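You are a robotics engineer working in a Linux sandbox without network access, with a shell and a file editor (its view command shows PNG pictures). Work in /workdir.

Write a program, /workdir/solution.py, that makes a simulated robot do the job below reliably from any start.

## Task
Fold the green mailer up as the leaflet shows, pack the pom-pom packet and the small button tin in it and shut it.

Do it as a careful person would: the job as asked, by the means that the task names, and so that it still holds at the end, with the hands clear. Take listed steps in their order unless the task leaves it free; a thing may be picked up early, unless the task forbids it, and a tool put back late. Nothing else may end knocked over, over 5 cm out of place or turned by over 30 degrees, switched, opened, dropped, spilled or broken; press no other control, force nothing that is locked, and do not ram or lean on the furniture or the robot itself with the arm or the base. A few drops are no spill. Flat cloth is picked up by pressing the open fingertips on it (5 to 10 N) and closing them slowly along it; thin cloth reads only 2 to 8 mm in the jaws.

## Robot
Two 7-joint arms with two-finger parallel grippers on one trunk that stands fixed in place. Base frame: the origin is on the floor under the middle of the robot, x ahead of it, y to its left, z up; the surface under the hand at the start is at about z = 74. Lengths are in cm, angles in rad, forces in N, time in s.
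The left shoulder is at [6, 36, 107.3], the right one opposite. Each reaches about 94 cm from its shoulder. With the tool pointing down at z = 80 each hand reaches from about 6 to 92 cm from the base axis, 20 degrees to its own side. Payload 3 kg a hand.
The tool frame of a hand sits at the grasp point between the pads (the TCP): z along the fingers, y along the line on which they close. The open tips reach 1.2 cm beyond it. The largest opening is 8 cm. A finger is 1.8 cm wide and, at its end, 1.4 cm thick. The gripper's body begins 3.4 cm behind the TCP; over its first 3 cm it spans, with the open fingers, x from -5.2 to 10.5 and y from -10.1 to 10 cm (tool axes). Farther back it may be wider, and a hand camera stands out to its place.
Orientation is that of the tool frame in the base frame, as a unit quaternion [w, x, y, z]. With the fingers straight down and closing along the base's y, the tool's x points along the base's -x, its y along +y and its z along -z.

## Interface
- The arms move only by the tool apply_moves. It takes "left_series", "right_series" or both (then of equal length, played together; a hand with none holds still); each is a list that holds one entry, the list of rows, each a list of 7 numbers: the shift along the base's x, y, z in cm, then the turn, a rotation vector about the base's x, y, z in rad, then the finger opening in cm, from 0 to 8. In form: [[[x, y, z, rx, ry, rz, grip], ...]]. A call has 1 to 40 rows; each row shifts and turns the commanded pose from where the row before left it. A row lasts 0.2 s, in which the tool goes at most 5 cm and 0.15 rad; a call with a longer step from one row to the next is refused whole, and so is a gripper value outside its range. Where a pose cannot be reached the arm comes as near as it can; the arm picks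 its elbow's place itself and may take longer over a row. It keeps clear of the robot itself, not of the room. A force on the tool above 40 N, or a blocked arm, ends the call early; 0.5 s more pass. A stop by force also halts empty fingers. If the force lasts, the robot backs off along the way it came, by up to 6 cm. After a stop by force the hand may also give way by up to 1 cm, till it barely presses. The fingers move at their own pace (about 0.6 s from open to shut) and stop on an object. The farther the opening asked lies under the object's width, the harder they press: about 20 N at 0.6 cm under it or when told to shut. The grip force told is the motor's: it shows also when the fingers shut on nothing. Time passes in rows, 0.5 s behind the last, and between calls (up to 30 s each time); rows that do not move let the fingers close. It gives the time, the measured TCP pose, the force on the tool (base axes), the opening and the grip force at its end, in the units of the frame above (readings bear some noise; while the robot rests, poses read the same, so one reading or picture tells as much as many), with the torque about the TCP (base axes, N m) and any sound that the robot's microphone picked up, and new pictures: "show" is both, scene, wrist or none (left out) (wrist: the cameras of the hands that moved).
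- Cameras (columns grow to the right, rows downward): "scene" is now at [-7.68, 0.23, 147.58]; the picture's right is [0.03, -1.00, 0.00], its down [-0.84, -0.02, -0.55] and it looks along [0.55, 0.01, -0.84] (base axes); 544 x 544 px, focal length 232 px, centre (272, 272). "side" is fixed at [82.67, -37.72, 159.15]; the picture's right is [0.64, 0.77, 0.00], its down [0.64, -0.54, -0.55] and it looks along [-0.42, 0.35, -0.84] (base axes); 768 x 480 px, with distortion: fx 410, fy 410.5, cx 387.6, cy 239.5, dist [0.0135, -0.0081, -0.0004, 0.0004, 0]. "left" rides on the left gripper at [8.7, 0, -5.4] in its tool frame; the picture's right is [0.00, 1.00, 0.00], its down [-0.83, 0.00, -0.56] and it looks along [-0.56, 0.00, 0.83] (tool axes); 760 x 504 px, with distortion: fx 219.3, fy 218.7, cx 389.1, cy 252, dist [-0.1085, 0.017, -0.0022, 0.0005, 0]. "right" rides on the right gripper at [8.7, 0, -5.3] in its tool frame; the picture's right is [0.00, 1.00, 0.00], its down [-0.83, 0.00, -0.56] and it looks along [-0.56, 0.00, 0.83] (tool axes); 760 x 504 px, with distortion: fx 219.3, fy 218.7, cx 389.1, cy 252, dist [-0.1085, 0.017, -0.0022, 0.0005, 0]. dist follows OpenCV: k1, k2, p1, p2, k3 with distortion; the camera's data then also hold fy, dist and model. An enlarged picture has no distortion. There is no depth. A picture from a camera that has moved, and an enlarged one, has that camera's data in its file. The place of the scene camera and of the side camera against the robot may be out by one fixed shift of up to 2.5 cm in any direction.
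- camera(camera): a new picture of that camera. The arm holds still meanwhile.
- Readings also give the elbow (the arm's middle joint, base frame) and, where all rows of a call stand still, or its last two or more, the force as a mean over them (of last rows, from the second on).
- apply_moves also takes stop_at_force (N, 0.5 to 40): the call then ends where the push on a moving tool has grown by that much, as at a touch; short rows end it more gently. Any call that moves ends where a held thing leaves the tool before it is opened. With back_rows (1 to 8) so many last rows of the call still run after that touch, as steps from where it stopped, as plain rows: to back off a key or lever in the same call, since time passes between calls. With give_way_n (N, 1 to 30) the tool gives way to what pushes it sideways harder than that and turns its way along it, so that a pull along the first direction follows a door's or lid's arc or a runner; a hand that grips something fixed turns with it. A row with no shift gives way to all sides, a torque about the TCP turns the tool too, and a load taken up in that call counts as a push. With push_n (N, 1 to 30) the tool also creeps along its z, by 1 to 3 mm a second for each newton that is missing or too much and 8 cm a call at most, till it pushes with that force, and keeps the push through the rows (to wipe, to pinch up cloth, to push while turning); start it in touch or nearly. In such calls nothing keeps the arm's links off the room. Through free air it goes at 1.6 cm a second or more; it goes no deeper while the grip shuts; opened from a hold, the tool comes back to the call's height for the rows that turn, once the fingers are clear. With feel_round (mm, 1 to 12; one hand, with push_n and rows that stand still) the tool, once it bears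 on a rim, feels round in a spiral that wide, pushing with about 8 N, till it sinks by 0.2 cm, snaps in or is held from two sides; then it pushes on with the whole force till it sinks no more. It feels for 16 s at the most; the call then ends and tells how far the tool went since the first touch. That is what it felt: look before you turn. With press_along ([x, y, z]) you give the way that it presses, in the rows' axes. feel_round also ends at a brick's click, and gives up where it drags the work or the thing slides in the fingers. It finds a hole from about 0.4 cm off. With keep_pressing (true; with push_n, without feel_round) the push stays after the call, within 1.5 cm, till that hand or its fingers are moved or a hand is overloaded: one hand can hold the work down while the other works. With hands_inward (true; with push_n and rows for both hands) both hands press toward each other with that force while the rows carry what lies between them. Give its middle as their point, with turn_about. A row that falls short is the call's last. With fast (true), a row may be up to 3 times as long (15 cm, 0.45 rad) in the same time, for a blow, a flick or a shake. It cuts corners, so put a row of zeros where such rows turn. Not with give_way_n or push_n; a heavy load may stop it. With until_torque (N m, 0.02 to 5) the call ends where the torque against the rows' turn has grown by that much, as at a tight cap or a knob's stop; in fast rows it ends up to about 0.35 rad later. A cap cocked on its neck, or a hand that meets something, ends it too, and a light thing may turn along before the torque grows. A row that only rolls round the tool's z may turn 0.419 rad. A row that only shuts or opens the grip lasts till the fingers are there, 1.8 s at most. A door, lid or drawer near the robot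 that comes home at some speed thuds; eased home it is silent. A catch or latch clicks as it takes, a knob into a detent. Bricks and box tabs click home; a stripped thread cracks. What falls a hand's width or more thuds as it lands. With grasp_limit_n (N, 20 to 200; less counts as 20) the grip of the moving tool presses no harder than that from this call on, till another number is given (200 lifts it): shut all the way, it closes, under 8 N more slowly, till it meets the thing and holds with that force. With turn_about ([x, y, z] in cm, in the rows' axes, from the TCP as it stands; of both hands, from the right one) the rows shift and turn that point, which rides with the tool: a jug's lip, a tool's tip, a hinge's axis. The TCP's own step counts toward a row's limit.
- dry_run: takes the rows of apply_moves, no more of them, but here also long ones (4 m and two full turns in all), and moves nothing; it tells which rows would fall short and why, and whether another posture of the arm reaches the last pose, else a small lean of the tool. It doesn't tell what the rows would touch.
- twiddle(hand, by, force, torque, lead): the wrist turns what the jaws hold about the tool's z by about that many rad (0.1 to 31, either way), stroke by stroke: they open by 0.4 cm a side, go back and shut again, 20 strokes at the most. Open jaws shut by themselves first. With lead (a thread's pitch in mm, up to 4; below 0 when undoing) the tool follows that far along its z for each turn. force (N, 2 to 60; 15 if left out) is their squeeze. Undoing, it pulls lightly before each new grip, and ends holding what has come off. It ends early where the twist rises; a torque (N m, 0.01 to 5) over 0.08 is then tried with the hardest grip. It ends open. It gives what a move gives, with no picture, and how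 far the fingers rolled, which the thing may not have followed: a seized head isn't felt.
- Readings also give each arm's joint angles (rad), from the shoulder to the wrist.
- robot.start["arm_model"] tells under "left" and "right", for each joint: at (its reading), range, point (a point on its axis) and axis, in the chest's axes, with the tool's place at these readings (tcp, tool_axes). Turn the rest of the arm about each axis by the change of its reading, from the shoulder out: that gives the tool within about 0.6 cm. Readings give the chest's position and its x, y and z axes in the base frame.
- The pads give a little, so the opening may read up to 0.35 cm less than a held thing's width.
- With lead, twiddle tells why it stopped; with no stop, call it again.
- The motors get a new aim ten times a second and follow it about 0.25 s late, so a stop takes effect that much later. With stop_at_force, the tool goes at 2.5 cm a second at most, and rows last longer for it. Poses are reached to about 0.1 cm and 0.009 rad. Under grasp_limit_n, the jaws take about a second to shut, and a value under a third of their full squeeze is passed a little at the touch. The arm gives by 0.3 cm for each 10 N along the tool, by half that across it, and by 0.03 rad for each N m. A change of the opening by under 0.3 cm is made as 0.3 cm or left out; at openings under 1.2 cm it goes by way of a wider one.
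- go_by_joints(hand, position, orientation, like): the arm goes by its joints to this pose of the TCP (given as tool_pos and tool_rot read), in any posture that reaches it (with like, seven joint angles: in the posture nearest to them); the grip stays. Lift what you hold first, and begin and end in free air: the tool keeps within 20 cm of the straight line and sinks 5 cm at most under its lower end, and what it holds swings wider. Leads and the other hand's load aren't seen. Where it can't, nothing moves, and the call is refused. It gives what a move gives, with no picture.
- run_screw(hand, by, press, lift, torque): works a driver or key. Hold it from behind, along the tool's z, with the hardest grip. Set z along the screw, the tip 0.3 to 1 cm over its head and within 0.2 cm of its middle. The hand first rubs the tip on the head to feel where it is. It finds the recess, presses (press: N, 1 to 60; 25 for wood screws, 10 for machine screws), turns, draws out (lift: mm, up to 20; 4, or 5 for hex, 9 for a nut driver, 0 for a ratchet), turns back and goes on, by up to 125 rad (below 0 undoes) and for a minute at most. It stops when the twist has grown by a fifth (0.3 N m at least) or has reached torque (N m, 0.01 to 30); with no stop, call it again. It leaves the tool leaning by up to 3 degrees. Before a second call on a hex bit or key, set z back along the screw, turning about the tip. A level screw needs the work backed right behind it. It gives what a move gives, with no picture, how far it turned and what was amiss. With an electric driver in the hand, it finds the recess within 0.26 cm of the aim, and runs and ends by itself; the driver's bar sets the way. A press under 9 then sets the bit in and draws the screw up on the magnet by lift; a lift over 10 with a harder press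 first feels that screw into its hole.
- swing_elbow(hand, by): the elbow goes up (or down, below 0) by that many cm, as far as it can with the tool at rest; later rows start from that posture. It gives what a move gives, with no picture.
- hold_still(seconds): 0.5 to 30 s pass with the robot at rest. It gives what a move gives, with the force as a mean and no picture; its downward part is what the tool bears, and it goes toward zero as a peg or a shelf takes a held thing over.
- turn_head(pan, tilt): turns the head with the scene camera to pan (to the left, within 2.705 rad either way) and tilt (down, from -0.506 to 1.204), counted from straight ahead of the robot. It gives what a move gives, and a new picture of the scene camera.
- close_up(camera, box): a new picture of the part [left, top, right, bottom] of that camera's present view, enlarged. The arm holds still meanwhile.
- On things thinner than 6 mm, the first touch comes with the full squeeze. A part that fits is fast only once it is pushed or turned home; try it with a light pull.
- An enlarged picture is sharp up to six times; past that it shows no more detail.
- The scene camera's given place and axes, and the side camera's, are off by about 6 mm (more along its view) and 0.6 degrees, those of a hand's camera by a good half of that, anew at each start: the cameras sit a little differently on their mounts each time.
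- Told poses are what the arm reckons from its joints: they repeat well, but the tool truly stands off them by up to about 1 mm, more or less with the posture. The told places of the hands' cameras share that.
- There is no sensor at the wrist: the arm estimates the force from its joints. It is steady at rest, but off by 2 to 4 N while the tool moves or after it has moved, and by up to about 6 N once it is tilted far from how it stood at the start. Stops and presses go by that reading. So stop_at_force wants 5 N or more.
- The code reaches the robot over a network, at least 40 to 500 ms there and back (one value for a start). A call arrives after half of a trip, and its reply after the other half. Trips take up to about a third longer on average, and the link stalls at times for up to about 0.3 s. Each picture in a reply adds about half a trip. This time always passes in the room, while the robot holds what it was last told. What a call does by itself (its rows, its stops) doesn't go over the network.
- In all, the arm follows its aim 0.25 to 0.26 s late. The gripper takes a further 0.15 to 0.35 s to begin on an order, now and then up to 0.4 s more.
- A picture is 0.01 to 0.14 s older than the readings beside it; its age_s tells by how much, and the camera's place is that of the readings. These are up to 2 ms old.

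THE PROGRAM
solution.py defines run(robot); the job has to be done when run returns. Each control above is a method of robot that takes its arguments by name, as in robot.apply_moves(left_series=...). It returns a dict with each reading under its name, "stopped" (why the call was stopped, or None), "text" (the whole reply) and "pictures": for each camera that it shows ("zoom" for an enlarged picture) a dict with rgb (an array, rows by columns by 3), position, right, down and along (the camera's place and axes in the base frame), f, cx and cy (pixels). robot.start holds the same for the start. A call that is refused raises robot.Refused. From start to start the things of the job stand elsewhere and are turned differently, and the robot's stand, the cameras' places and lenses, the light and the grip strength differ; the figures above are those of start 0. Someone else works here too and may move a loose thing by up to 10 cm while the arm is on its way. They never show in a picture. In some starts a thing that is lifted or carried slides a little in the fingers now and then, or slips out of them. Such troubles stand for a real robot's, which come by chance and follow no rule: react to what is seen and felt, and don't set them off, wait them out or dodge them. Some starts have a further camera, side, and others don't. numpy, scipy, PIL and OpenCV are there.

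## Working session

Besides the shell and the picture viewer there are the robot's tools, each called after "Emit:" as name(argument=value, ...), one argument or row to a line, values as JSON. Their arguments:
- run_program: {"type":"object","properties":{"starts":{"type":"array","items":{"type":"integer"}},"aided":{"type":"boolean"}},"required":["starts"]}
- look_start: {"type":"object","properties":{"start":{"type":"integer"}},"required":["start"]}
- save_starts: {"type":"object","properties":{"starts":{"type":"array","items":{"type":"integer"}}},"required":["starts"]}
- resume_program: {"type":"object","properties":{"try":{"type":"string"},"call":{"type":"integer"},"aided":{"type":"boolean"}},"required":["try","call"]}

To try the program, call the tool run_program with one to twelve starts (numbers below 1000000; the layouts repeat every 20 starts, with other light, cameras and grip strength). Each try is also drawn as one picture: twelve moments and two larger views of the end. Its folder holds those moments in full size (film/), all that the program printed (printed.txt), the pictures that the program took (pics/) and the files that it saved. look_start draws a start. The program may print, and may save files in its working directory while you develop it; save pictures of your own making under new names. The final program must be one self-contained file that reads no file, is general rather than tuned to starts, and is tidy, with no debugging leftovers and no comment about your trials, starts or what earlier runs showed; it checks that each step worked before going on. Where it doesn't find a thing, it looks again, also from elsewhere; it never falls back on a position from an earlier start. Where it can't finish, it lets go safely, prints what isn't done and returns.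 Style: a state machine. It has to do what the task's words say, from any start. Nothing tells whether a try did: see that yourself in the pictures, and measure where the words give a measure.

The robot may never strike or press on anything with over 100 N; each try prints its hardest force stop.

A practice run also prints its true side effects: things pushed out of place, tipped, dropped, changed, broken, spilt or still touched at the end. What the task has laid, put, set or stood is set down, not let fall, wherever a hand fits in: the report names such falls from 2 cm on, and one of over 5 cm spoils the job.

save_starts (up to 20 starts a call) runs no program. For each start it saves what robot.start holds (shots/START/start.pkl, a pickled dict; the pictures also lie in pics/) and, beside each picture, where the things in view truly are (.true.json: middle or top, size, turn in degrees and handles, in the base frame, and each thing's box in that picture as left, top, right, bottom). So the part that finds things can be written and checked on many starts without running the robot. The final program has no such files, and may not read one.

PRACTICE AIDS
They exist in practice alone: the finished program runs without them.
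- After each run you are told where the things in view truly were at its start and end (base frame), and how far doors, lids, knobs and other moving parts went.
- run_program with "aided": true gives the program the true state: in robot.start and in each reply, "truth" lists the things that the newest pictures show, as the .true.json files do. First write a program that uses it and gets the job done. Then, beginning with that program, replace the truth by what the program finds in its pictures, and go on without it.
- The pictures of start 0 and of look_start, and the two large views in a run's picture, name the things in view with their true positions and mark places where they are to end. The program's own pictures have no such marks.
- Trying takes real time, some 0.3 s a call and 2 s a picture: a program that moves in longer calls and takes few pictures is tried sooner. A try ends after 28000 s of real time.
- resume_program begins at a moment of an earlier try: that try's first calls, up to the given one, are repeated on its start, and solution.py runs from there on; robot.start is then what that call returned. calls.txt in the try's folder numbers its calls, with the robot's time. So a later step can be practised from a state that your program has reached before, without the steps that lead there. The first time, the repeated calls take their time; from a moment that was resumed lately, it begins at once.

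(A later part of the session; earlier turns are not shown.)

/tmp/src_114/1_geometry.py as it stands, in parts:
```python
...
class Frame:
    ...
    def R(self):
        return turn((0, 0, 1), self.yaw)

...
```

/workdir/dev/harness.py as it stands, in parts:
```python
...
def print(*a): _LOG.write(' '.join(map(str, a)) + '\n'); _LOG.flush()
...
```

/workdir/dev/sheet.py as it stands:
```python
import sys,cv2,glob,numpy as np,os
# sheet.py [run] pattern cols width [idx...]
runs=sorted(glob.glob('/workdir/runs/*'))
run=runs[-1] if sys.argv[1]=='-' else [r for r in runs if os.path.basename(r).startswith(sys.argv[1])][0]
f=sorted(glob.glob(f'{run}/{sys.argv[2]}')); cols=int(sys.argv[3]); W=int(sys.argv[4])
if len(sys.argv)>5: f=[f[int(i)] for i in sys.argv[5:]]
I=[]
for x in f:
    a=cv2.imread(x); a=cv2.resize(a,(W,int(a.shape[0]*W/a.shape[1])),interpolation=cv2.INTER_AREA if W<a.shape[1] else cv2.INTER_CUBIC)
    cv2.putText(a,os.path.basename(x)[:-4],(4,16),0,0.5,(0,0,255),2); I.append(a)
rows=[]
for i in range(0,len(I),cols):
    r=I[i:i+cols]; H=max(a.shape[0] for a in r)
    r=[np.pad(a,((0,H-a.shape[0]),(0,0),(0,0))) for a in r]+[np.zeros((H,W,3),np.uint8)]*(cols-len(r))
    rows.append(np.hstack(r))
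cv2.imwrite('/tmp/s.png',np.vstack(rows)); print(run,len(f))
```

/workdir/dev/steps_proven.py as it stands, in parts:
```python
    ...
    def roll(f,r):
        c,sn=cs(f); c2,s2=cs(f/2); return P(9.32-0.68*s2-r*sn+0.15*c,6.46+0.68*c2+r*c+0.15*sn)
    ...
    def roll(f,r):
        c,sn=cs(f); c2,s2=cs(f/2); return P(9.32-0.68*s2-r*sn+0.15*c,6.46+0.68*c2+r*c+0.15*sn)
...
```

View /workdir/runs/114_start192/film.png

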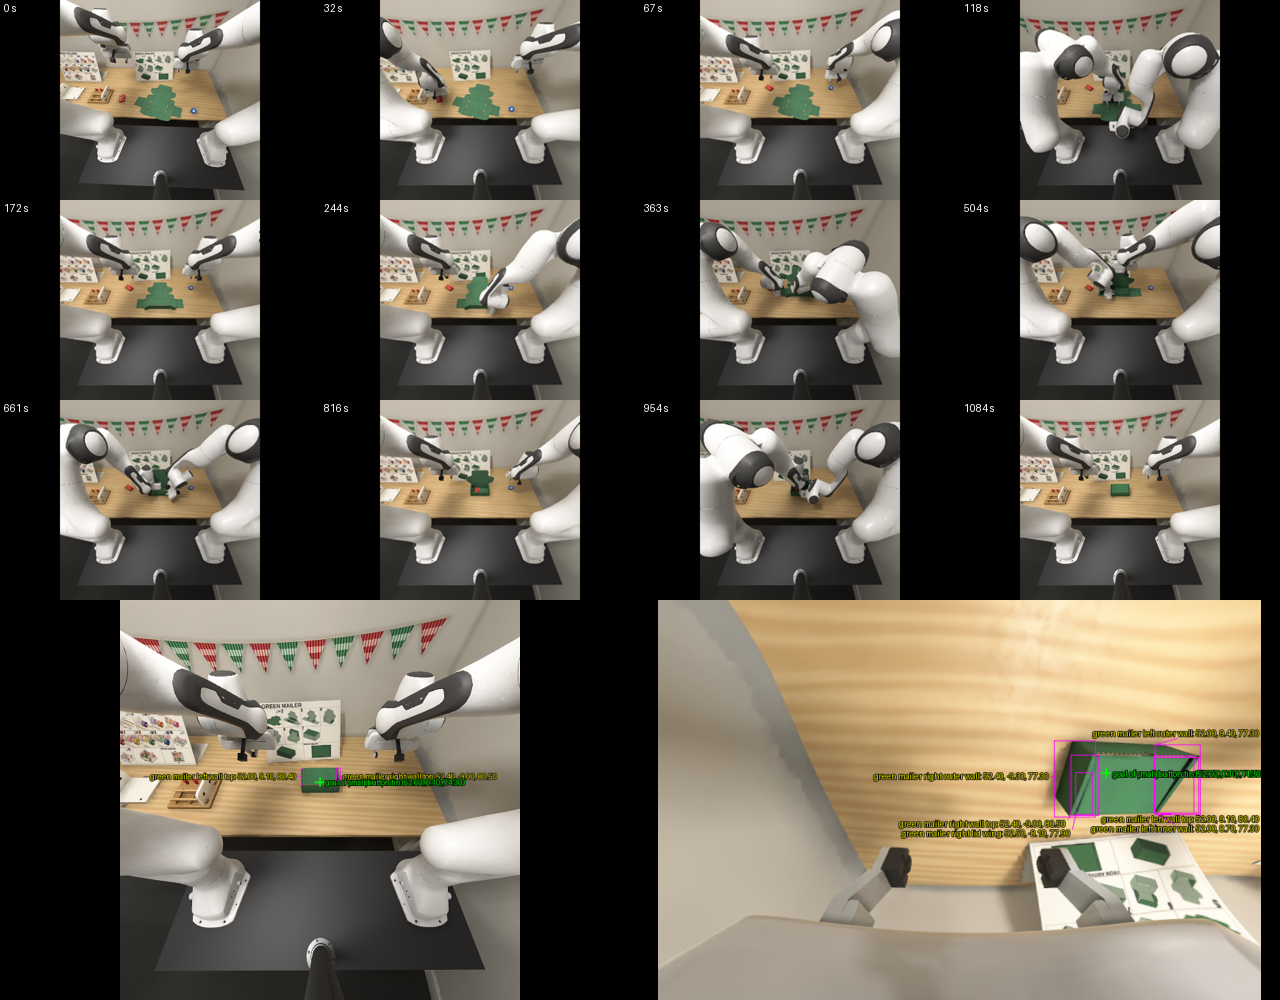

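```bash
cd /workdir; ls runs/114_start192/pics | head -60 | tr '\n' ' '; echo; cat dev/harness.py; grep -n "close_up\|camera" runs/114_start192/calls.txt | head -30 | tr '\n' ';'
```

```text
000_left.json 000_left.png 000_right.json 000_right.png 000_scene.json 000_scene.png 000_side.json 000_side.png 002_scene.json 002_scene.png 005_left.json 005_left.png 009_left.json 009_left.png 013_left.json 013_left.png 015_zoom.json 015_zoom.png 017_zoom.json 017_zoom.png 021_left.json 021_left.png 025_left.json 025_left.png 039_zoom.json 039_zoom.png 040_zoom.json 040_zoom.png 046_right.json 046_right.png 049_right.json 049_right.png 063_zoom.json 063_zoom.png 064_zoom.json 064_zoom.png 079_zoom.json 079_zoom.png 080_zoom.json 080_zoom.png 082_zoom.json 082_zoom.png 091_zoom.json 091_zoom.png 111_zoom.json 111_zoom.png 117_zoom.json 117_zoom.png 128_zoom.json 128_zoom.png 129_zoom.json 129_zoom.png 134_zoom.json 134_zoom.png 140_zoom.json 140_zoom.png 148_zoom.json 148_zoom.png 156_zoom.json 156_zoom.png 


# ======================= dev harness (not part of the final program)
import pickle as _pk, base64 as _b64, traceback as _tb, time as _time, builtins as _bi
np.set_printoptions(precision=2, suppress=True, linewidth=200)
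_LOG = open('log.txt', 'w')
def print(*a): _LOG.write(' '.join(map(str, a)) + '\n'); _LOG.flush()
_SH = {'left lid wing':'Lw','right lid wing':'Rw','tuck flap':'flap','lid':'lid','back wall':'back','front wall':'front','left back ear':'Lbe','right back ear':'Rbe','left front ear':'Lfe','right front ear':'Rfe','left outer wall':'Lo','right outer wall':'Ro','left wall top':'Lt','right wall top':'Rt','left inner wall':'Li','right inner wall':'Ri'}
class _Proxy:
    def __init__(s, r, n): s._r = r; s.start = r.start; s.Refused = r.Refused; s.n = n; s.T = {}; s.fresh = {}; s.t = 0; s.maxf = 0; s.margin = (999,); s.pics = 0; s.elb = 0
    def __getattr__(s, k):
        def f(**kw):
            if PEEK and k == 'apply_moves': kw['show'] = 'scene'
            if MARGIN and k == 'apply_moves' and ('left_series' in kw) != ('right_series' in kw):
                key = 'left_series' if 'left_series' in kw else 'right_series'; rows = [list(r) for r in kw[key][0]]
                if len(rows) > 3:
                    rows[0][1] += MARGIN * (-1 if key[0] == 'l' else 1); t = s._r.dry_run(**{key: [rows]})['text']; s.n += 1
                    if 'other arm' in t: print(f'  #{s.n} MARGIN', [l for l in t.split('\n') if 'other arm' in l][0][:150], *[f'{t.name}:{t.lineno}' for t in _tb.extract_stack()[-7:-4]])
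            o = getattr(s._r, k)(**kw); s.n += 1; s.t = o.get('time_s', s.t)
            if o.get('truth'): s.fresh = {t['name']: t for t in o['truth']}; s.T.update(s.fresh)
            if o.get('pictures'): s.pic = o['pictures']
            ex = [l for l in o['text'].split('\n') if not l.startswith(('time_s', 'left_', 'right_', 'chest', 'head', 'stops so far', 'hardest press', 'left joints', 'right joints'))]
            if k in ('apply_moves', 'go_by_joints', 'hold_still'):
                if o['stopped'] and 'as was asked' not in o['stopped']: print(f'  #{s.n} STOP', o['stopped'][:110], *([f'{t.name}:{t.lineno}' for t in _tb.extract_stack()[-6:-3]] if 'limit' in o['stopped'] else []))
                elif ex and not o['stopped']: print(f'  #{s.n} NOTE', ' / '.join(ex)[:200])
                for h in ('left', 'right'):
                    q = np.array(o[h + '_joint angles']); lim = np.array(_MODEL[h]['range']); m = np.degrees(np.minimum(q - lim[:, 0], lim[:, 1] - q))
                    s.margin = min(s.margin, (int(m.min()), h[0] + str(m.argmin() + 1)))
                    s.elb = max(s.elb, -o['right_elbow'][1])
                    if h + '_series' in kw: s.maxf = max(s.maxf, np.linalg.norm(o[h + '_contact_force']))
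                if VERBOSE: print(f'   #{s.n} {k[:5]}', *[f"{h[0]} {np.array(o[h+'_tool_pos'])} F{np.round(o[h+'_contact_force']).astype(int)} g{o[h+'_opening']} q{str(np.degrees(o[h+'_joint angles']).astype(int).tolist()).replace(' ','')} e{o[h+'_elbow'][1]:.0f}" for h in ('left', 'right') if h + '_series' in kw or kw.get('hand') == h], _angles(s) if PEEK and k == 'apply_moves' else '', 'CLICK' if 'heard: click' in o['text'] else '')
            return o
        return f
MARGIN = 0; SHIFT = 0; AFTER = lambda job: None; VERBOSE = False; LOOKS = False; STATE = None; PEEK = False; UNTIL = None; SNAP = True; _MODEL = None
def _angles(P, T=None):
    T = dict(T or P.fresh); m = P.T.get('green mailer')
    for k, e, sg in (('back wall', 'back ear', 1), ('front wall', 'front ear', -1)):
        ax = [np.array(T[n]['axis']) * np.sign(T[n]['axis'][2]) for n in ('green mailer left ' + e, 'green mailer right ' + e) if n in T]
        if ax and 'green mailer ' + k not in T and abs(ax[0][2]) > 0.1 and m:
            c, sn = cos_sin(m['yaw'] + 90); T['green mailer ' + k] = {'now': np.degrees(np.arctan2(ax[0][2], sg * (ax[0][0] * c + ax[0][1] * sn)))}
    return ' '.join(f"{k}={T['green mailer '+n]['now']:.0f}" for n, k in _SH.items() if 'green mailer ' + n in T and abs(T['green mailer ' + n]['now']) > 1.5)
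def _cmp(job):
    P = job.robot; M = job.mailer; m = P.T.get('green mailer')
    o = f'({M.x:.1f},{M.y:.1f},{M.yaw:.1f})' if M else ''
    if m and M: o += f" err({M.x-m['centre'][0]:.1f},{M.y-m['centre'][1]:.1f},{wrap(M.yaw-m['yaw']-90):.1f})" + (f" tilt{m['tilt']}" if m['tilt'] else '')
    return o
_fit = fit_edges
def fit_edges(*a, **k):
    o = _fit(*a, **k); fit_edges.share = o[2]; return o
_look = Workplace.look
def _look2(self, *a, **k):
    try: return _look(self, *a, **k)
    finally:
        if LOOKS or fit_edges.share < 0.6: print(f'    #{self.robot.n} look', _cmp(self), find_edges.last, *[f'{c}~{self.mailer.folds.get(c,0):.0f}' for c in a])
        if SNAP and self.robot.T: _SNAPS.append((self.robot.n, self.robot.pic.get('zoom'), self.mounts['scene'], vars(self.mailer), dict(self.robot.fresh), _CUR[0]))
Workplace.look = _look2
_edges = find_edges
def find_edges(*a, **k):
    o = _edges(*a, **k); find_edges.last = f'q{o[3]:.2f} n{len(o[1])}'; return o
_inpl = Workplace.in_place
def _inpl2(self):
    o = _inpl(self)
    if LOOKS or not o: print(f'    #{self.robot.n} in_place', o, find_edges.last, _cmp(self))
    return o
Workplace.in_place = _inpl2
_fm = fit_mailer
def fit_mailer(view, m, c):
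    o = _fm(view, m, c)
    if _CUR[0].startswith(("shut","fold the tuck")) and c: print(f'    side view q{o[1]:.2f} ({o[0].x:.1f},{o[0].y:.1f},{o[0].yaw:.1f})', *[f'{k}~{o[0].folds[k]:.0f}' for k in c], f"back {m.folds['back']:.0f}")
    return o
_fib = Job.find_in_box
def _fib2(self, item):
    o = _fib(self, item); t = [t for n, t in self.robot.fresh.items() if item.name.split()[-1] in n]
    print('   held: in box', o and self.mailer.local((o.x, o.y, 0))[:2], o and round(o.yaw), t and self.mailer.local(t[0]['centre'])); return o
Job.find_in_box = _fib2
_SNAPS = []; _CUR = ['']
_states = Job.states
def _enc(v):
    if isinstance(v, (Frame,)): return ('@', type(v).__name__, vars(v))
    if isinstance(v, Hold): return ('@', 'G', [k for k, g in globals().items() if g is v][0])
    if isinstance(v, (Pose, Table)): return ('@', type(v).__name__, v._asdict())
    if isinstance(v, Counter): return v
    if isinstance(v, dict): return {k: (np.zeros((544, 544, 3), np.uint8) if k == 'rgb' else _enc(x)) for k, x in v.items()}
    return v
def _dec(v):
    if isinstance(v, tuple) and v[:1] == ('@',): return globals()[v[2]] if v[1] == 'G' else globals()[v[1]](**v[2])
    if isinstance(v, Counter): return v
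    if isinstance(v, dict): return {k: _dec(x) for k, x in v.items()}
    return v
def _states2(self):
    import zlib
    S = _states(self); out = []
    for i, st in enumerate(S):
        def g(i=i, st=st):
            P = self.robot; name = _CUR[0] = st.name; n0 = P.n; P.maxf = 0; P.elb = 0; P.margin = (999,)
            if i < _FIRST[0]: return
            _FIRST[0] = 0
            d = {k: v for k, v in vars(self).items() if k not in ('robot', 'arms', 'load')}
            open(f'state_{i}_{n0}.txt', 'w').write(_b64.b64encode(zlib.compress(_pk.dumps((i, n0, _enc(d), _enc(self.arms.aim), _MODEL)))).decode())
            if UNTIL is not None and i > UNTIL: raise SystemExit
            try:
                st.act()
                if st.folds: _check(self, st.folds)
            except Exception as e:
                print('  !!', type(e).__name__, str(e)[:120], *[f'{t.name}:{t.lineno}' for t in _tb.extract_tb(e.__traceback__)[1:]][-4:]); raise
            finally: print(f'{i} [{n0}] {name[:26]} t={P.t:.0f} F{P.maxf:.0f} e{P.elb:.0f} m{P.margin[0]}{"".join(P.margin[1:])}', _cmp(self), _angles(P), *[f'~{self.mailer.folds.get(c, 0):.0f}' for c in st.folds], self.table if i == 0 else '')
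        out.append(st._replace(act=g))
    return out
_check = Workplace.check_folds
Workplace.check_folds = lambda self, folds: None
Job.states = _states2
_FIRST = [0]
_init = Job.__init__
def _init2(self, robot):
    global _MODEL
    import zlib
    if STATE:
        i, n, d, aim, _MODEL = _pk.loads(zlib.decompress(_b64.b64decode(STATE))); robot.start['arm_model'] = _MODEL
        _init(self, _Proxy(robot, n)); vars(self).update(_dec(d)); self.arms.aim = _dec(aim); _FIRST[0] = i + SHIFT; AFTER(self)
    else:
        _MODEL = robot.start['arm_model']; _init(self, _Proxy(robot, 0))
Job.__init__ = _init2
_run = run
def run(robot):
    try: _run(robot)
    except SystemExit: pass
    except Exception: print(_tb.format_exc()[-900:])
    finally:
        if _SNAPS: _pk.dump(_SNAPS, open('snaps.pkl', 'wb'))
5:5 6.7 s camera;8:8 10.9 s camera;11:11 15.1 s camera;13:13 20.3 s close_up;14:14 20.8 s close_up;18:18 25.0 s camera;21:21 27.4 s camera;32:32 43.7 s close_up;33:33 43.8 s close_up;38:38 48.8 s camera;41:41 51.2 s camera;52:52 68.9 s close_up;53:53 69.1 s close_up;65:65 92.7 s close_up;66:66 93.0 s close_up;67:67 93.2 s close_up;74:74 109.4 s close_up;90:90 147.2 s close_up;94:94 155.2 s close_up;104:104 171.2 s close_up;105:105 172.4 s close_up;109:109 180.1 s close_up;114:114 188.2 s close_up;121:121 201.6 s close_up;128:128 212.8 s close_up;143:143 244.3 s close_up;147:147 251.9 s close_up;156:156 263.7 s close_up;167:167 303.1 s close_up;174:174 316.9 s close_up;
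```

```bash
cd /workdir; cat > solution.py <<'E'
import numpy as np
def run(robot):
    s = robot.start
    print(s['text'][:1500])
    o = robot.camera(camera='scene')
    for t in o.get('truth', []):
        if t['name'] in ('green mailer', 'green mailer front wall') or 'tin' in t['name'] or 'packet' in t['name']:
            print({k: t[k] for k in t if k in ('name', 'centre', 'yaw', 'tilt', 'now')})
    robot.camera(camera='right')
    robot.close_up(camera='scene', box=[150, 180, 400, 430])
    try: robot.camera(camera='side')
    except robot.Refused: pass
    print(np.degrees(s['right_joint angles']).round())
E
```

```text
(no output)
```

Emit:
resume_program(
  try="114_start192",
  call=98,
  aided=true,
)

```text
start 192: the program ran to its end; ended at 164 s after 4 calls; force stops 1, the hardest at 40 N; side effects: kit mailer front is still touched; picture: runs/115_start192/film.png
truly, at the start (base frame, cm): green mailer middle [35.2, 4.0, 74.1], turned -106.0 degrees; pom-pom packet middle [42.8, 40.3, 74.9], turned -169.0 degrees; green mailer inside top [35.6, 3.9, 74.3], turned -106.0 degrees; small button tin middle [31.2, -28.9, 74.9], turned -120.0 degrees; green mailer right lid wing middle [49.2, -10.8, 74.1], turned to 0.0 degrees (shut 90.0, open 0.0); green mailer tuck flap middle [60.0, -2.9, 74.1], turned to -0.0 degrees (shut 90.0, open 0.0); green mailer right back ear middle [40.5, -9.4, 74.1], turned to 0.0 degrees (shut 90.0, open 0.0); green mailer lid middle [52.0, -0.7, 74.1], turned to -0.0 degrees (shut 90.0, open 0.0); green mailer back wall middle [43.7, 1.6, 74.1], turned to -0.0 degrees (shut 90.0, open 0.0); green mailer right wall top middle [30.9, -11.4, 74.1], turned to 0.0 degrees (shut 90.0, open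 0.0); green mailer right outer wall middle [31.8, -8.0, 74.1], turned to -0.0 degrees (shut 90.0, open 0.0); green mailer right inner wall middle [30.0, -14.7, 74.1], turned to 0.0 degrees (shut 90.0, open 0.0); green mailer left lid wing middle [54.9, 9.4, 74.1], turned to 0.0 degrees (shut 90.0, open 0.0); end board middle [45.5, 55.3, 79.1], turned -90.0 degrees; green mailer left inner wall middle [40.5, 22.7, 74.1], turned to 0.0 degrees (shut 90.0, open 0.0); green mailer left wall top middle [39.5, 19.4, 74.1], turned to 0.0 degrees (shut 90.0, open 0.0)
truly, at the end (base frame, cm): green mailer middle [37.8, 0.1, 74.2], turned -90.0 degrees; pom-pom packet middle [57.3, 33.5, 74.9], turned -125.0 degrees; green mailer inside top [38.2, 0.1, 74.3], turned -90.0 degrees; small button tin middle [57.5, -33.5, 74.9], turned -113.0 degrees; green mailer front wall middle [32.1, 0.1, 77.3], turned to 89.8 degrees (shut 90.0, open 0.0); green mailer right front ear middle [31.3, -11.2, 77.2], turned to -20.8 degrees (shut 90.0, open 0.0); green mailer right outer wall middle [37.8, -12.4, 74.2], turned to 0.0 degrees (shut 90.0, open 0.0); green mailer left front ear middle [31.2, 11.4, 77.2], turned to -20.8 degrees (shut 90.0, open 0.0); green mailer right wall top middle [37.8, -15.9, 74.2], turned to -0.0 degrees (shut 90.0, open 0.0); green mailer back wall middle [46.6, 0.1, 74.2], turned to -0.0 degrees (shut 90.0, open 0.0); green mailer left outer wall middle [37.8, 12.6, 74.2], turned to 0.1 degrees (shut 90.0, open 0.0); green mailer right back ear middle [46.5, -11.4, 74.2], turned to 0.0 degrees (shut 90.0, open 0.0); green mailer right inner wall middle [37.8, -19.3, 74.2], turned to -0.0 degrees (shut 90.0, open 0.0); green mailer left wall top middle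 [37.8, 16.1, 74.2], turned to -0.0 degrees (shut 90.0, open 0.0); green mailer left back ear middle [46.4, 11.6, 74.2], turned to 0.1 degrees (shut 90.0, open 0.0); green mailer left inner wall middle [37.8, 19.5, 74.2], turned to 0.0 degrees (shut 90.0, open 0.0)
truly, parts that move: green mailer right lid wing turns from 90 (shut) to 0 (open) degrees: 0 at the start, 0 to 0 on the way, 0 at the end; green mailer tuck flap turns from 90 (shut) to 0 (open) degrees: -0 at the start, -0 to -0 on the way, -0 at the end; green mailer right back ear turns from 90 (shut) to 0 (open) degrees: 0 at the start, 0 to 0 on the way, 0 at the end; green mailer lid turns from 90 (shut) to 0 (open) degrees: -0 at the start, -0 to -0 on the way, -0 at the end; green mailer back wall turns from 90 (shut) to 0 (open) degrees: -0 at the start, -0 to 1.6 on the way, -0 at the end; green mailer right wall top turns from 90 (shut) to 0 (open) degrees: 0 at the start, 0 to 0 on the way, -0 at the end; green mailer right outer wall turns from 90 (shut) to 0 (open) degrees: -0 at the start, -0 to 0.2 on the way, 0 at the end; green mailer right inner wall turns from 90 (shut) to 0 (open) degrees: 0 at the start, 0 to 0 on the way, -0 at the end
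time_s: 163.6
left_tool_pos: [48.0, 27.02, 97.97]
left_tool_rot: [-0.001, 0.0, 1.0, 0.001]
left_contact_force: [-0.3, -0.1, 1.7]
left_ft_torque: [-0.02, 0.0, -0.02]
left_opening: 7.97
left_grip_force: 0.1
left_joint angles: [0.007, -0.225, 0.206, 2.573, 0.063, 0.791, 0.164]
left_elbow: [6.78, 34.3, 139.9]
right_tool_pos: [32.19, -2.97, 79.9]
right_tool_rot: [0.001, 0.707, -0.707, 0.001]
right_contact_force: [-0.3, -0.2, 1.3]
right_ft_torque: [0.02, 0.03, -0.05]
right_opening: 0.25
right_grip_force: 36.3
right_joint angles: [0.042, 0.372, 0.716, 2.59, -0.754, 0.358, -0.127]
right_elbow: [23.01, -29.91, 134.5]
right joints allow a turn about the tool's z of: [3.491, -3.84]
chest position: [0.01, -0.01, 107.29]
chest axes: [[1.0, 0.0, -0.0001], [0.0, 1.0, 0.0], [0.0001, 0.0, 1.0]]
head pan, tilt: [-0.002, 0.97]
stops so far: 1, the hardest at 40 N
stopped in row 10 (right hand): the force on the tool passed its limit at 40 N (the readings are from after the stop); the commanded pose is now the measured one
{'name': 'green mailer', 'centre': [37.8, 0.1, 74.2], 'yaw': -90.0, 'tilt': 0}
{'name': 'pom-pom packet', 'centre': [57.3, 33.5, 74.9], 'yaw': -125.0, 'tilt': 0}
{'name': 'small button tin', 'centre': [57.5, -33.5, 74.9], 'yaw': -113.0, 'tilt': 0}
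{'name': 'green mailer front wall', 'centre': [32.2, 0.1, 77.3], 'now': 89.9}
[  2.  21.  41. 148. -43.  21.  -7.]
```

```bash
cd /workdir; python3 dev/sheet.py 115 'pics/*.png' 4 480 2>&1 | tail -2; ls runs/115_start192/pics
cat > solution.py <<'E'
import numpy as np
from scipy.spatial.transform import Rotation
def show(tag, o):
    print(tag, o['right_tool_pos'], o['right_contact_force'], o['right_ft_torque'], o['right_opening'], np.degrees(o['right_joint angles']).round().tolist(), o['stopped'] if 'stopped' in o else '')
def run(robot):
    s = robot.start
    show('start', s); print(s['right_tool_rot'])
    for t in robot.camera(camera='scene').get('truth', []):
        if t['name'] in ('green mailer', 'green mailer front wall'):
            print({k: t[k] for k in t if k in ('name', 'centre', 'yaw', 'tilt', 'now')})
    p = np.array(s['right_tool_pos']); R = Rotation.from_quat(np.roll(s['right_tool_rot'], -1))
    goal = np.array([32.15, -3.0, p[2]]); G = Rotation.from_quat(np.roll([0, .7071, -.7071, 0], -1))
    r = (G * R.inv()).as_rotvec(); d = goal - p
    rows = [[0, 0, .2, 0, 0, 0, 0]] + [[*map(float, d / 8), *map(float, r / 8), 0]] * 8 + [[0, 0, -.2, 0, 0, 0, 0]]
    print(robot.dry_run(right_series=[rows])['text'][:400])
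    for i, row in enumerate(rows):
        show(i + 1, robot.apply_moves(right_series=[[row]]))
E
```

```text
/workdir/runs/115_start192 4
124_scene.json
124_scene.png
125_right.json
125_right.png
126_zoom.json
126_zoom.png
127_side.json
127_side.png
```

Emit:
resume_program(
  try="114_start192",
  call=97,
  aided=true,
)

```text
start 192: the program ran to its end; ended at 169 s after 12 calls; force stops 0; side effects: kit mailer front is still touched; picture: runs/116_start192/film.png
truly, at the start (base frame, cm): green mailer middle [35.2, 4.0, 74.1], turned -106.0 degrees; pom-pom packet middle [42.8, 40.3, 74.9], turned -169.0 degrees; green mailer inside top [35.6, 3.9, 74.3], turned -106.0 degrees; small button tin middle [31.2, -28.9, 74.9], turned -120.0 degrees; green mailer right lid wing middle [49.2, -10.8, 74.1], turned to 0.0 degrees (shut 90.0, open 0.0); green mailer tuck flap middle [60.0, -2.9, 74.1], turned to -0.0 degrees (shut 90.0, open 0.0); green mailer right back ear middle [40.5, -9.4, 74.1], turned to 0.0 degrees (shut 90.0, open 0.0); green mailer lid middle [52.0, -0.7, 74.1], turned to -0.0 degrees (shut 90.0, open 0.0); green mailer back wall middle [43.7, 1.6, 74.1], turned to -0.0 degrees (shut 90.0, open 0.0); green mailer right wall top middle [30.9, -11.4, 74.1], turned to 0.0 degrees (shut 90.0, open 0.0); green mailer right outer wall middle [31.8, -8.0, 74.1], turned to -0.0 degrees (shut 90.0, open 0.0); green mailer right inner wall middle [30.0, -14.7, 74.1], turned to 0.0 degrees (shut 90.0, open 0.0); green mailer left lid wing middle [54.9, 9.4, 74.1], turned to 0.0 degrees (shut 90.0, open 0.0); end board middle [45.5, 55.3, 79.1], turned -90.0 degrees; green mailer left inner wall middle [40.5, 22.7,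 74.1], turned to 0.0 degrees (shut 90.0, open 0.0); green mailer left wall top middle [39.5, 19.4, 74.1], turned to 0.0 degrees (shut 90.0, open 0.0)
truly, at the end (base frame, cm): green mailer middle [37.8, 0.1, 74.2], turned -90.0 degrees; pom-pom packet middle [57.3, 33.5, 74.9], turned -125.0 degrees; green mailer inside top [38.2, 0.1, 74.3], turned -90.0 degrees; small button tin middle [57.5, -33.5, 74.9], turned -113.0 degrees; green mailer front wall middle [32.1, 0.1, 77.3], turned to 89.9 degrees (shut 90.0, open 0.0); green mailer right front ear middle [31.3, -11.3, 77.2], turned to -20.8 degrees (shut 90.0, open 0.0); green mailer right outer wall middle [37.8, -12.4, 74.2], turned to 0.0 degrees (shut 90.0, open 0.0); green mailer left front ear middle [31.2, 11.4, 77.2], turned to -20.8 degrees (shut 90.0, open 0.0); green mailer right wall top middle [37.8, -15.9, 74.2], turned to -0.0 degrees (shut 90.0, open 0.0); green mailer back wall middle [46.6, 0.1, 74.2], turned to -0.0 degrees (shut 90.0, open 0.0); green mailer left outer wall middle [37.8, 12.6, 74.2], turned to 0.1 degrees (shut 90.0, open 0.0); green mailer right back ear middle [46.5, -11.4, 74.2], turned to 0.0 degrees (shut 90.0, open 0.0); green mailer right inner wall middle [37.8, -19.3, 74.2], turned to -0.0 degrees (shut 90.0, open 0.0); green mailer left wall top middle [37.8, 16.1, 74.2], turned to -0.0 degrees (shut 90.0, open 0.0); green mailer left back ear middle [46.5, 11.6, 74.2], turned to 0.1 degrees (shut 90.0, open 0.0); green mailer left inner wall middle [37.8, 19.5, 74.2], turned to 0.0 degrees (shut 90.0, open 0.0)
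truly, parts that move: green mailer right lid wing turns from 90 (shut) to 0 (open) degrees: 0 at the start, 0 to 0 on the way, 0 at the end; green mailer tuck flap turns from 90 (shut) to 0 (open) degrees: -0 at the start, -0 to -0 on the way, -0 at the end; green mailer right back ear turns from 90 (shut) to 0 (open) degrees: 0 at the start, 0 to 0 on the way, 0 at the end; green mailer lid turns from 90 (shut) to 0 (open) degrees: -0 at the start, -0 to -0 on the way, -0 at the end; green mailer back wall turns from 90 (shut) to 0 (open) degrees: -0 at the start, -0 to 1.6 on the way, -0 at the end; green mailer right wall top turns from 90 (shut) to 0 (open) degrees: 0 at the start, 0 to 0 on the way, -0 at the end; green mailer right outer wall turns from 90 (shut) to 0 (open) degrees: -0 at the start, -0 to 0.2 on the way, 0 at the end; green mailer right inner wall turns from 90 (shut) to 0 (open) degrees: 0 at the start, 0 to 0 on the way, -0 at the end
start [26.47, -0.36, 79.9] [-1.5, 0.6, 2.4] [0.2, 0.1, 0.08] 0.25 [9.0, 21.0, 42.0, 150.0, -44.0, 20.0, 2.0] None
[-0.001, 0.707, -0.707, 0.001]
{'name': 'green mailer', 'centre': [32.1, 2.7, 74.2], 'yaw': -90.0, 'tilt': 0}
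{'name': 'green mailer front wall', 'centre': [26.4, 2.7, 77.3], 'now': 89.7}
every row is in reach
1 [26.51, -0.37, 79.98] [-1.1, 0.9, -0.4] [0.08, -0.09, -0.09] 0.25 [9.0, 20.0, 43.0, 150.0, -44.0, 20.0, 2.0] None
2 [27.22, -0.67, 79.99] [-1.1, 0.1, 0.5] [0.05, -0.02, 0.14] 0.25 [8.0, 20.0, 42.0, 150.0, -44.0, 20.0, 1.0] None
3 [27.96, -1.05, 80.03] [-1.8, 0.0, -0.4] [0.1, -0.03, -0.01] 0.25 [7.0, 20.0, 42.0, 150.0, -44.0, 20.0, -1.0] None
4 [28.66, -1.34, 80.04] [-1.8, 1.0, 0.2] [-0.28, -0.16, 0.14] 0.25 [6.0, 20.0, 42.0, 150.0, -43.0, 20.0, -2.0] None
5 [29.35, -1.72, 80.04] [-1.2, 0.2, 0.5] [0.1, -0.2, -0.05] 0.25 [5.0, 21.0, 42.0, 150.0, -43.0, 20.0, -3.0] None
6 [30.08, -1.99, 80.04] [-0.9, -0.9, 1.1] [0.05, -0.23, 0.14] 0.25 [5.0, 21.0, 42.0, 149.0, -43.0, 20.0, -4.0] None
7 [30.79, -2.35, 80.04] [-1.1, -0.6, -0.9] [0.07, 0.02, 0.16] 0.25 [4.0, 21.0, 42.0, 149.0, -43.0, 20.0, -5.0] None
8 [31.47, -2.64, 80.04] [-0.6, 0.7, 2.6] [-0.14, -0.09, 0.11] 0.25 [3.0, 21.0, 42.0, 149.0, -43.0, 21.0, -6.0] None
9 [32.15, -3.01, 80.0] [-1.6, -0.7, 0.8] [0.11, -0.26, 0.04] 0.25 [2.0, 21.0, 41.0, 149.0, -43.0, 21.0, -8.0] None
10 [32.18, -3.05, 79.9] [0.2, -0.7, 0.9] [0.13, -0.02, 0.07] 0.25 [2.0, 21.0, 41.0, 149.0, -43.0, 20.0, -7.0] None
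```

View /tmp/s.png

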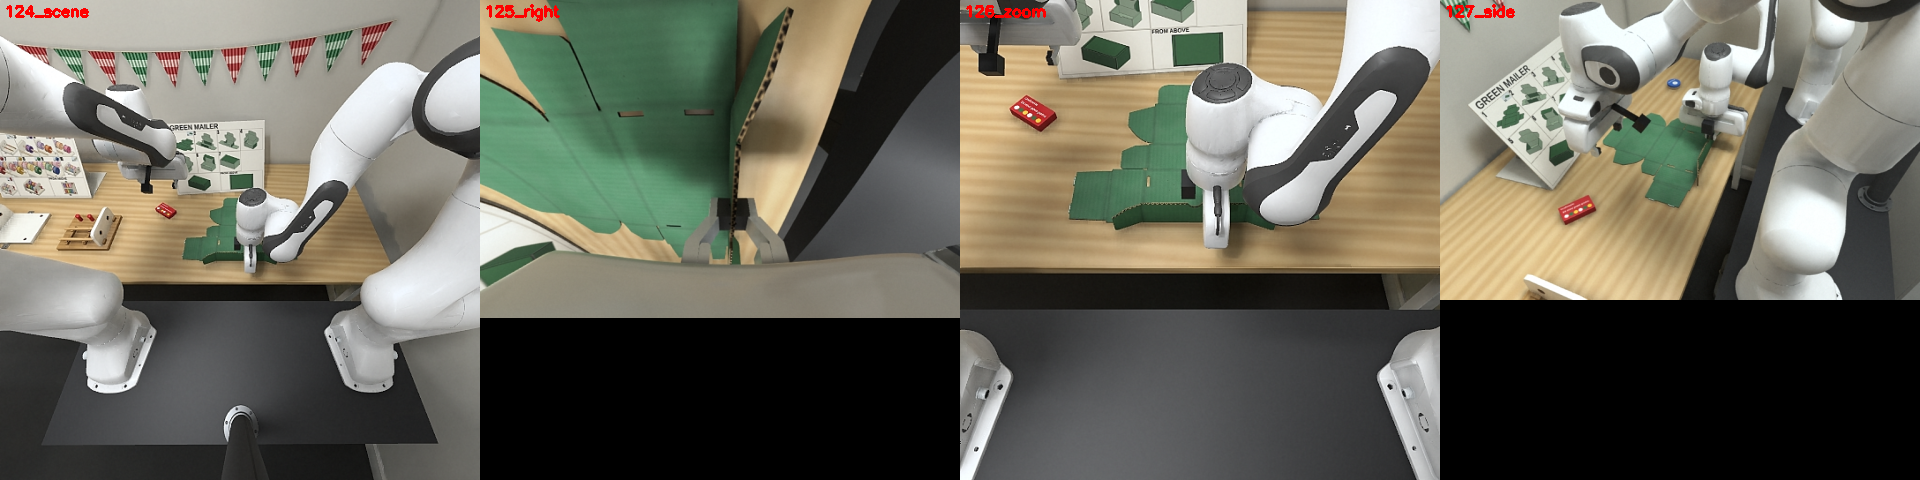

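```bash
cd /workdir; cat > solution.py <<'E'
import numpy as np
def run(robot):
    o = robot.start
    d = np.array([5.7, -2.65, 0])
    for i in range(16):
        s = 1 if i % 2 == 0 else -1
        rows = [[0, 0, .2, 0, 0, 0, 0]] + [[*map(float, s * d / 8), 0, 0, 0, 0]] * 8 + [[0, 0, -.2, 0, 0, 0, 0]]
        o = robot.apply_moves(right_series=[rows])
        print(i, o['right_tool_pos'], o['right_contact_force'], (o['stopped'] or '')[:70])
E
```

```text
(no output)
```

Emit:
resume_program(
  try="114_start192",
  call=97,
)

```text
start 192: the program ran to its end; ended at 202 s after 16 calls; force stops 2, the hardest at 40 N; side effects: kit mailer front is still touched; picture: runs/117_start192/film.png
truly, at the start (base frame, cm): green mailer middle [35.2, 4.0, 74.1], turned -106.0 degrees; pom-pom packet middle [42.8, 40.3, 74.9], turned -169.0 degrees; green mailer inside top [35.6, 3.9, 74.3], turned -106.0 degrees; small button tin middle [31.2, -28.9, 74.9], turned -120.0 degrees; green mailer right lid wing middle [49.2, -10.8, 74.1], turned to 0.0 degrees (shut 90.0, open 0.0); green mailer tuck flap middle [60.0, -2.9, 74.1], turned to -0.0 degrees (shut 90.0, open 0.0); green mailer right back ear middle [40.5, -9.4, 74.1], turned to 0.0 degrees (shut 90.0, open 0.0); green mailer lid middle [52.0, -0.7, 74.1], turned to -0.0 degrees (shut 90.0, open 0.0); green mailer back wall middle [43.7, 1.6, 74.1], turned to -0.0 degrees (shut 90.0, open 0.0); green mailer right wall top middle [30.9, -11.4, 74.1], turned to 0.0 degrees (shut 90.0, open 0.0); green mailer right outer wall middle [31.8, -8.0, 74.1], turned to -0.0 degrees (shut 90.0, open 0.0); green mailer right inner wall middle [30.0, -14.7, 74.1], turned to 0.0 degrees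 (shut 90.0, open 0.0); green mailer left lid wing middle [54.9, 9.4, 74.1], turned to 0.0 degrees (shut 90.0, open 0.0); end board middle [45.5, 55.3, 79.1], turned -90.0 degrees; green mailer left inner wall middle [40.5, 22.7, 74.1], turned to 0.0 degrees (shut 90.0, open 0.0); green mailer left wall top middle [39.5, 19.4, 74.1], turned to 0.0 degrees (shut 90.0, open 0.0)
truly, at the end (base frame, cm): green mailer middle [32.1, 2.8, 74.2], turned -90.0 degrees; pom-pom packet middle [57.3, 33.5, 74.9], turned -125.0 degrees; green mailer inside top [32.5, 2.8, 74.3], turned -90.0 degrees; small button tin middle [57.5, -33.5, 74.9], turned -113.0 degrees; green mailer front wall middle [26.5, 2.8, 77.3], turned to 89.6 degrees (shut 90.0, open 0.0); green mailer right front ear middle [25.6, -8.5, 77.2], turned to -20.7 degrees (shut 90.0, open 0.0); green mailer right outer wall middle [32.1, -9.7, 74.2], turned to 0.0 degrees (shut 90.0, open 0.0); green mailer left front ear middle [25.6, 14.1, 77.2], turned to -20.7 degrees (shut 90.0, open 0.0); green mailer right wall top middle [32.1, -13.2, 74.2], turned to -0.0 degrees (shut 90.0, open 0.0); green mailer back wall middle [40.9, 2.8, 74.1], turned to 0.2 degrees (shut 90.0, open 0.0); green mailer left outer wall middle [32.1, 15.3, 74.2], turned to 0.1 degrees (shut 90.0, open 0.0); green mailer right back ear middle [40.8, -8.7, 74.2], turned to 0.0 degrees (shut 90.0, open 0.0); green mailer right inner wall middle [32.1, -16.6, 74.2], turned to -0.0 degrees (shut 90.0, open 0.0); green mailer left wall top middle [32.1, 18.8, 74.2], turned to -0.0 degrees (shut 90.0, open 0.0); green mailer left back ear middle [40.8, 14.3, 74.2], turned to 0.1 degrees (shut 90.0, open 0.0); green mailer left inner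 wall middle [32.1, 22.2, 74.2], turned to 0.0 degrees (shut 90.0, open 0.0)
truly, parts that move: green mailer right lid wing turns from 90 (shut) to 0 (open) degrees: 0 at the start, 0 to 0 on the way, 0 at the end; green mailer tuck flap turns from 90 (shut) to 0 (open) degrees: -0 at the start, -0 to -0 on the way, -0 at the end; green mailer right back ear turns from 90 (shut) to 0 (open) degrees: 0 at the start, 0 to 0 on the way, 0 at the end; green mailer lid turns from 90 (shut) to 0 (open) degrees: -0 at the start, -0 to -0 on the way, -0 at the end; green mailer back wall turns from 90 (shut) to 0 (open) degrees: -0 at the start, -0 to 0.3 on the way, 0.2 at the end; green mailer right wall top turns from 90 (shut) to 0 (open) degrees: 0 at the start, 0 to 0 on the way, -0 at the end; green mailer right outer wall turns from 90 (shut) to 0 (open) degrees: -0 at the start, -0 to -0 on the way, 0 at the end; green mailer right inner wall turns from 90 (shut) to 0 (open) degrees: 0 at the start, 0 to 0 on the way, -0 at the end
0 [32.19, -2.99, 79.89] [-1.0, -2.4, 8.0] 
1 [26.56, -0.32, 79.9] [-0.4, -1.2, 1.0] stopped in row 10 (right hand): the force on the tool passed its limit
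2 [32.25, -3.02, 79.93] [-0.8, -0.1, 0.8] 
3 [26.52, -0.32, 79.9] [0.7, -0.8, 2.3] stopped in row 10 (right hand): the force on the tool passed its limit
4 [32.15, -3.0, 79.92] [-1.8, -0.3, 2.6] 
5 [26.45, -0.27, 79.93] [0.8, 0.4, 1.3] 
6 [32.22, -2.96, 79.97] [0.2, -0.2, 0.8] 
7 [26.48, -0.3, 79.95] [3.3, -1.2, 1.6] 
8 [32.18, -2.9, 79.96] [-2.0, 0.2, -0.2] 
9 [26.5, -0.28, 79.94] [0.1, -1.4, 2.0] 
10 [32.18, -2.92, 79.93] [-0.7, -0.4, 1.6] 
11 [26.46, -0.27, 79.93] [0.3, -0.9, 1.7] 
12 [32.15, -2.94, 79.92] [-2.0, -1.2, 1.7] 
13 [26.52, -0.35, 79.9] [-2.2, -4.3, 11.9] 
14 [32.2, -2.97, 79.94] [-1.9, 1.0, 1.0] 
15 [26.5, -0.32, 79.94] [1.3, -1.1, 1.1]
```

```bash
cd /workdir; cat > solution.py <<'E'
import numpy as np
def run(robot):
    o = robot.start
    d = np.array([5.7, -2.65, 0])
    for i in range(30):
        s = 1 if i % 2 == 0 else -1
        up = 80.05 - o['right_tool_pos'][2]
        rows = [[0, 0, float(up), 0, 0, 0, 0]] + [[*map(float, s * d / 8), 0, 0, 0, 0]] * 8
        a = robot.apply_moves(right_series=[rows])
        o = robot.apply_moves(right_series=[[[0, 0, -.05, 0, 0, 0, 0]] * 4], stop_at_force=8)
        print(i, a['right_tool_pos'][2], (a['stopped'] or '')[:50], o['right_tool_pos'][2], o['right_contact_force'][2], (o['stopped'] or '')[:70])
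E
```

```text
(no output)
```

Emit:
resume_program(
  try="114_start192",
  call=97,
)

```text
start 192: the program ran to its end; ended at 277 s after 60 calls; force stops 0; side effects: kit mailer front is still touched; picture: runs/118_start192/film.png
truly, at the start (base frame, cm): green mailer middle [35.2, 4.0, 74.1], turned -106.0 degrees; pom-pom packet middle [42.8, 40.3, 74.9], turned -169.0 degrees; green mailer inside top [35.6, 3.9, 74.3], turned -106.0 degrees; small button tin middle [31.2, -28.9, 74.9], turned -120.0 degrees; green mailer right lid wing middle [49.2, -10.8, 74.1], turned to 0.0 degrees (shut 90.0, open 0.0); green mailer tuck flap middle [60.0, -2.9, 74.1], turned to -0.0 degrees (shut 90.0, open 0.0); green mailer right back ear middle [40.5, -9.4, 74.1], turned to 0.0 degrees (shut 90.0, open 0.0); green mailer lid middle [52.0, -0.7, 74.1], turned to -0.0 degrees (shut 90.0, open 0.0); green mailer back wall middle [43.7, 1.6, 74.1], turned to -0.0 degrees (shut 90.0, open 0.0); green mailer right wall top middle [30.9, -11.4, 74.1], turned to 0.0 degrees (shut 90.0, open 0.0); green mailer right outer wall middle [31.8, -8.0, 74.1], turned to -0.0 degrees (shut 90.0, open 0.0); green mailer right inner wall middle [30.0, -14.7, 74.1], turned to 0.0 degrees (shut 90.0, open 0.0); green mailer left lid wing middle [54.9, 9.4, 74.1], turned to 0.0 degrees (shut 90.0, open 0.0); end board middle [45.5, 55.3, 79.1], turned -90.0 degrees; green mailer left inner wall middle [40.5, 22.7, 74.1], turned to 0.0 degrees (shut 90.0, open 0.0); green mailer left wall top middle [39.5, 19.4, 74.1], turned to 0.0 degrees (shut 90.0, open 0.0)
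truly, at the end (base frame, cm): green mailer middle [32.2, 2.8, 74.2], turned -90.0 degrees; pom-pom packet middle [57.3, 33.5, 74.9], turned -125.0 degrees; green mailer inside top [32.6, 2.8, 74.3], turned -90.0 degrees; small button tin middle [57.5, -33.5, 74.9], turned -113.0 degrees; green mailer front wall middle [26.5, 2.8, 77.3], turned to 89.8 degrees (shut 90.0, open 0.0); green mailer right front ear middle [25.6, -8.6, 77.2], turned to -20.7 degrees (shut 90.0, open 0.0); green mailer right outer wall middle [32.2, -9.7, 74.2], turned to 0.4 degrees (shut 90.0, open 0.0); green mailer left front ear middle [25.7, 14.1, 77.2], turned to -20.7 degrees (shut 90.0, open 0.0); green mailer right wall top middle [32.2, -13.2, 74.2], turned to -0.0 degrees (shut 90.0, open 0.0); green mailer back wall middle [41.0, 2.7, 74.2], turned to -0.0 degrees (shut 90.0, open 0.0); green mailer left outer wall middle [32.2, 15.3, 74.2], turned to 0.1 degrees (shut 90.0, open 0.0); green mailer right back ear middle [40.9, -8.8, 74.2], turned to 0.4 degrees (shut 90.0, open 0.0); green mailer right inner wall middle [32.2, -16.7, 74.2], turned to -0.0 degrees (shut 90.0, open 0.0); green mailer left wall top middle [32.2, 18.7, 74.2], turned to -0.0 degrees (shut 90.0, open 0.0); green mailer left back ear middle [40.9, 14.2, 74.2], turned to 0.1 degrees (shut 90.0, open 0.0); green mailer left inner wall middle [32.2, 22.2, 74.2], turned to 0.0 degrees (shut 90.0, open 0.0)
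truly, parts that move: green mailer right lid wing turns from 90 (shut) to 0 (open) degrees: 0 at the start, 0 to 0 on the way, 0 at the end; green mailer tuck flap turns from 90 (shut) to 0 (open) degrees: -0 at the start, -0 to -0 on the way, -0 at the end; green mailer right back ear turns from 90 (shut) to 0 (open) degrees: 0 at the start, 0 to 0.4 on the way, 0.4 at the end; green mailer lid turns from 90 (shut) to 0 (open) degrees: -0 at the start, -0 to -0 on the way, -0 at the end; green mailer back wall turns from 90 (shut) to 0 (open) degrees: -0 at the start, -0 to 0.7 on the way, -0 at the end; green mailer right wall top turns from 90 (shut) to 0 (open) degrees: 0 at the start, 0 to 0 on the way, -0 at the end; green mailer right outer wall turns from 90 (shut) to 0 (open) degrees: -0 at the start, -0 to 0.4 on the way, 0.4 at the end; green mailer right inner wall turns from 90 (shut) to 0 (open) degrees: 0 at the start, 0 to 0 on the way, -0 at the end
0 79.97  79.9 4.8 
1 79.92  79.9 1.3 stopped in row 4 (right hand): the force on the tool changed by as muc
2 80.04  79.88 1.8 stopped in row 4 (right hand): the force on the tool changed by as muc
3 80.07  79.9 1.7 stopped in row 4 (right hand): the force on the tool changed by as muc
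4 80.01  79.92 1.1 stopped in row 4 (right hand): the force on the tool changed by as muc
5 80.02  79.9 0.8 stopped in row 4 (right hand): the force on the tool changed by as muc
6 80.07  79.91 1.7 
7 79.98  79.89 1.3 stopped in row 4 (right hand): the force on the tool changed by as muc
8 80.04  79.9 2.5 
9 80.02  79.9 2.4 stopped in row 4 (right hand): the force on the tool changed by as muc
10 80.04  79.9 2.3 
11 80.0  79.92 0.6 stopped in row 4 (right hand): the force on the tool changed by as muc
12 79.98  79.91 1.4 
13 79.98  79.91 5.4 
14 79.92  79.89 1.5 stopped in row 4 (right hand): the force on the tool changed by as muc
15 80.09  79.91 1.9 
16 80.04  79.9 3.1 
17 79.92  79.9 -0.1 stopped in row 4 (right hand): the force on the tool changed by as muc
18 79.98  79.93 0.7 stopped in row 4 (right hand): the force on the tool changed by as muc
19 80.1  79.93 1.9 stopped in row 4 (right hand): the force on the tool changed by as muc
20 80.05  79.91 4.3 
21 80.03  79.91 3.0 
22 79.94  79.92 0.8 stopped in row 4 (right hand): the force on the tool changed by as muc
23 80.03  79.92 1.2 
24 79.92  79.9 4.8 
25 79.92  79.89 1.2 stopped in row 2 (right hand): the force on the tool changed by as muc
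26 80.05  79.91 1.8 
27 79.98  79.92 3.0 
28 79.89  79.89 7.5 
29 79.92  79.91 0.8 stopped in row 4 (right hand): the force on the tool changed by as muc
```

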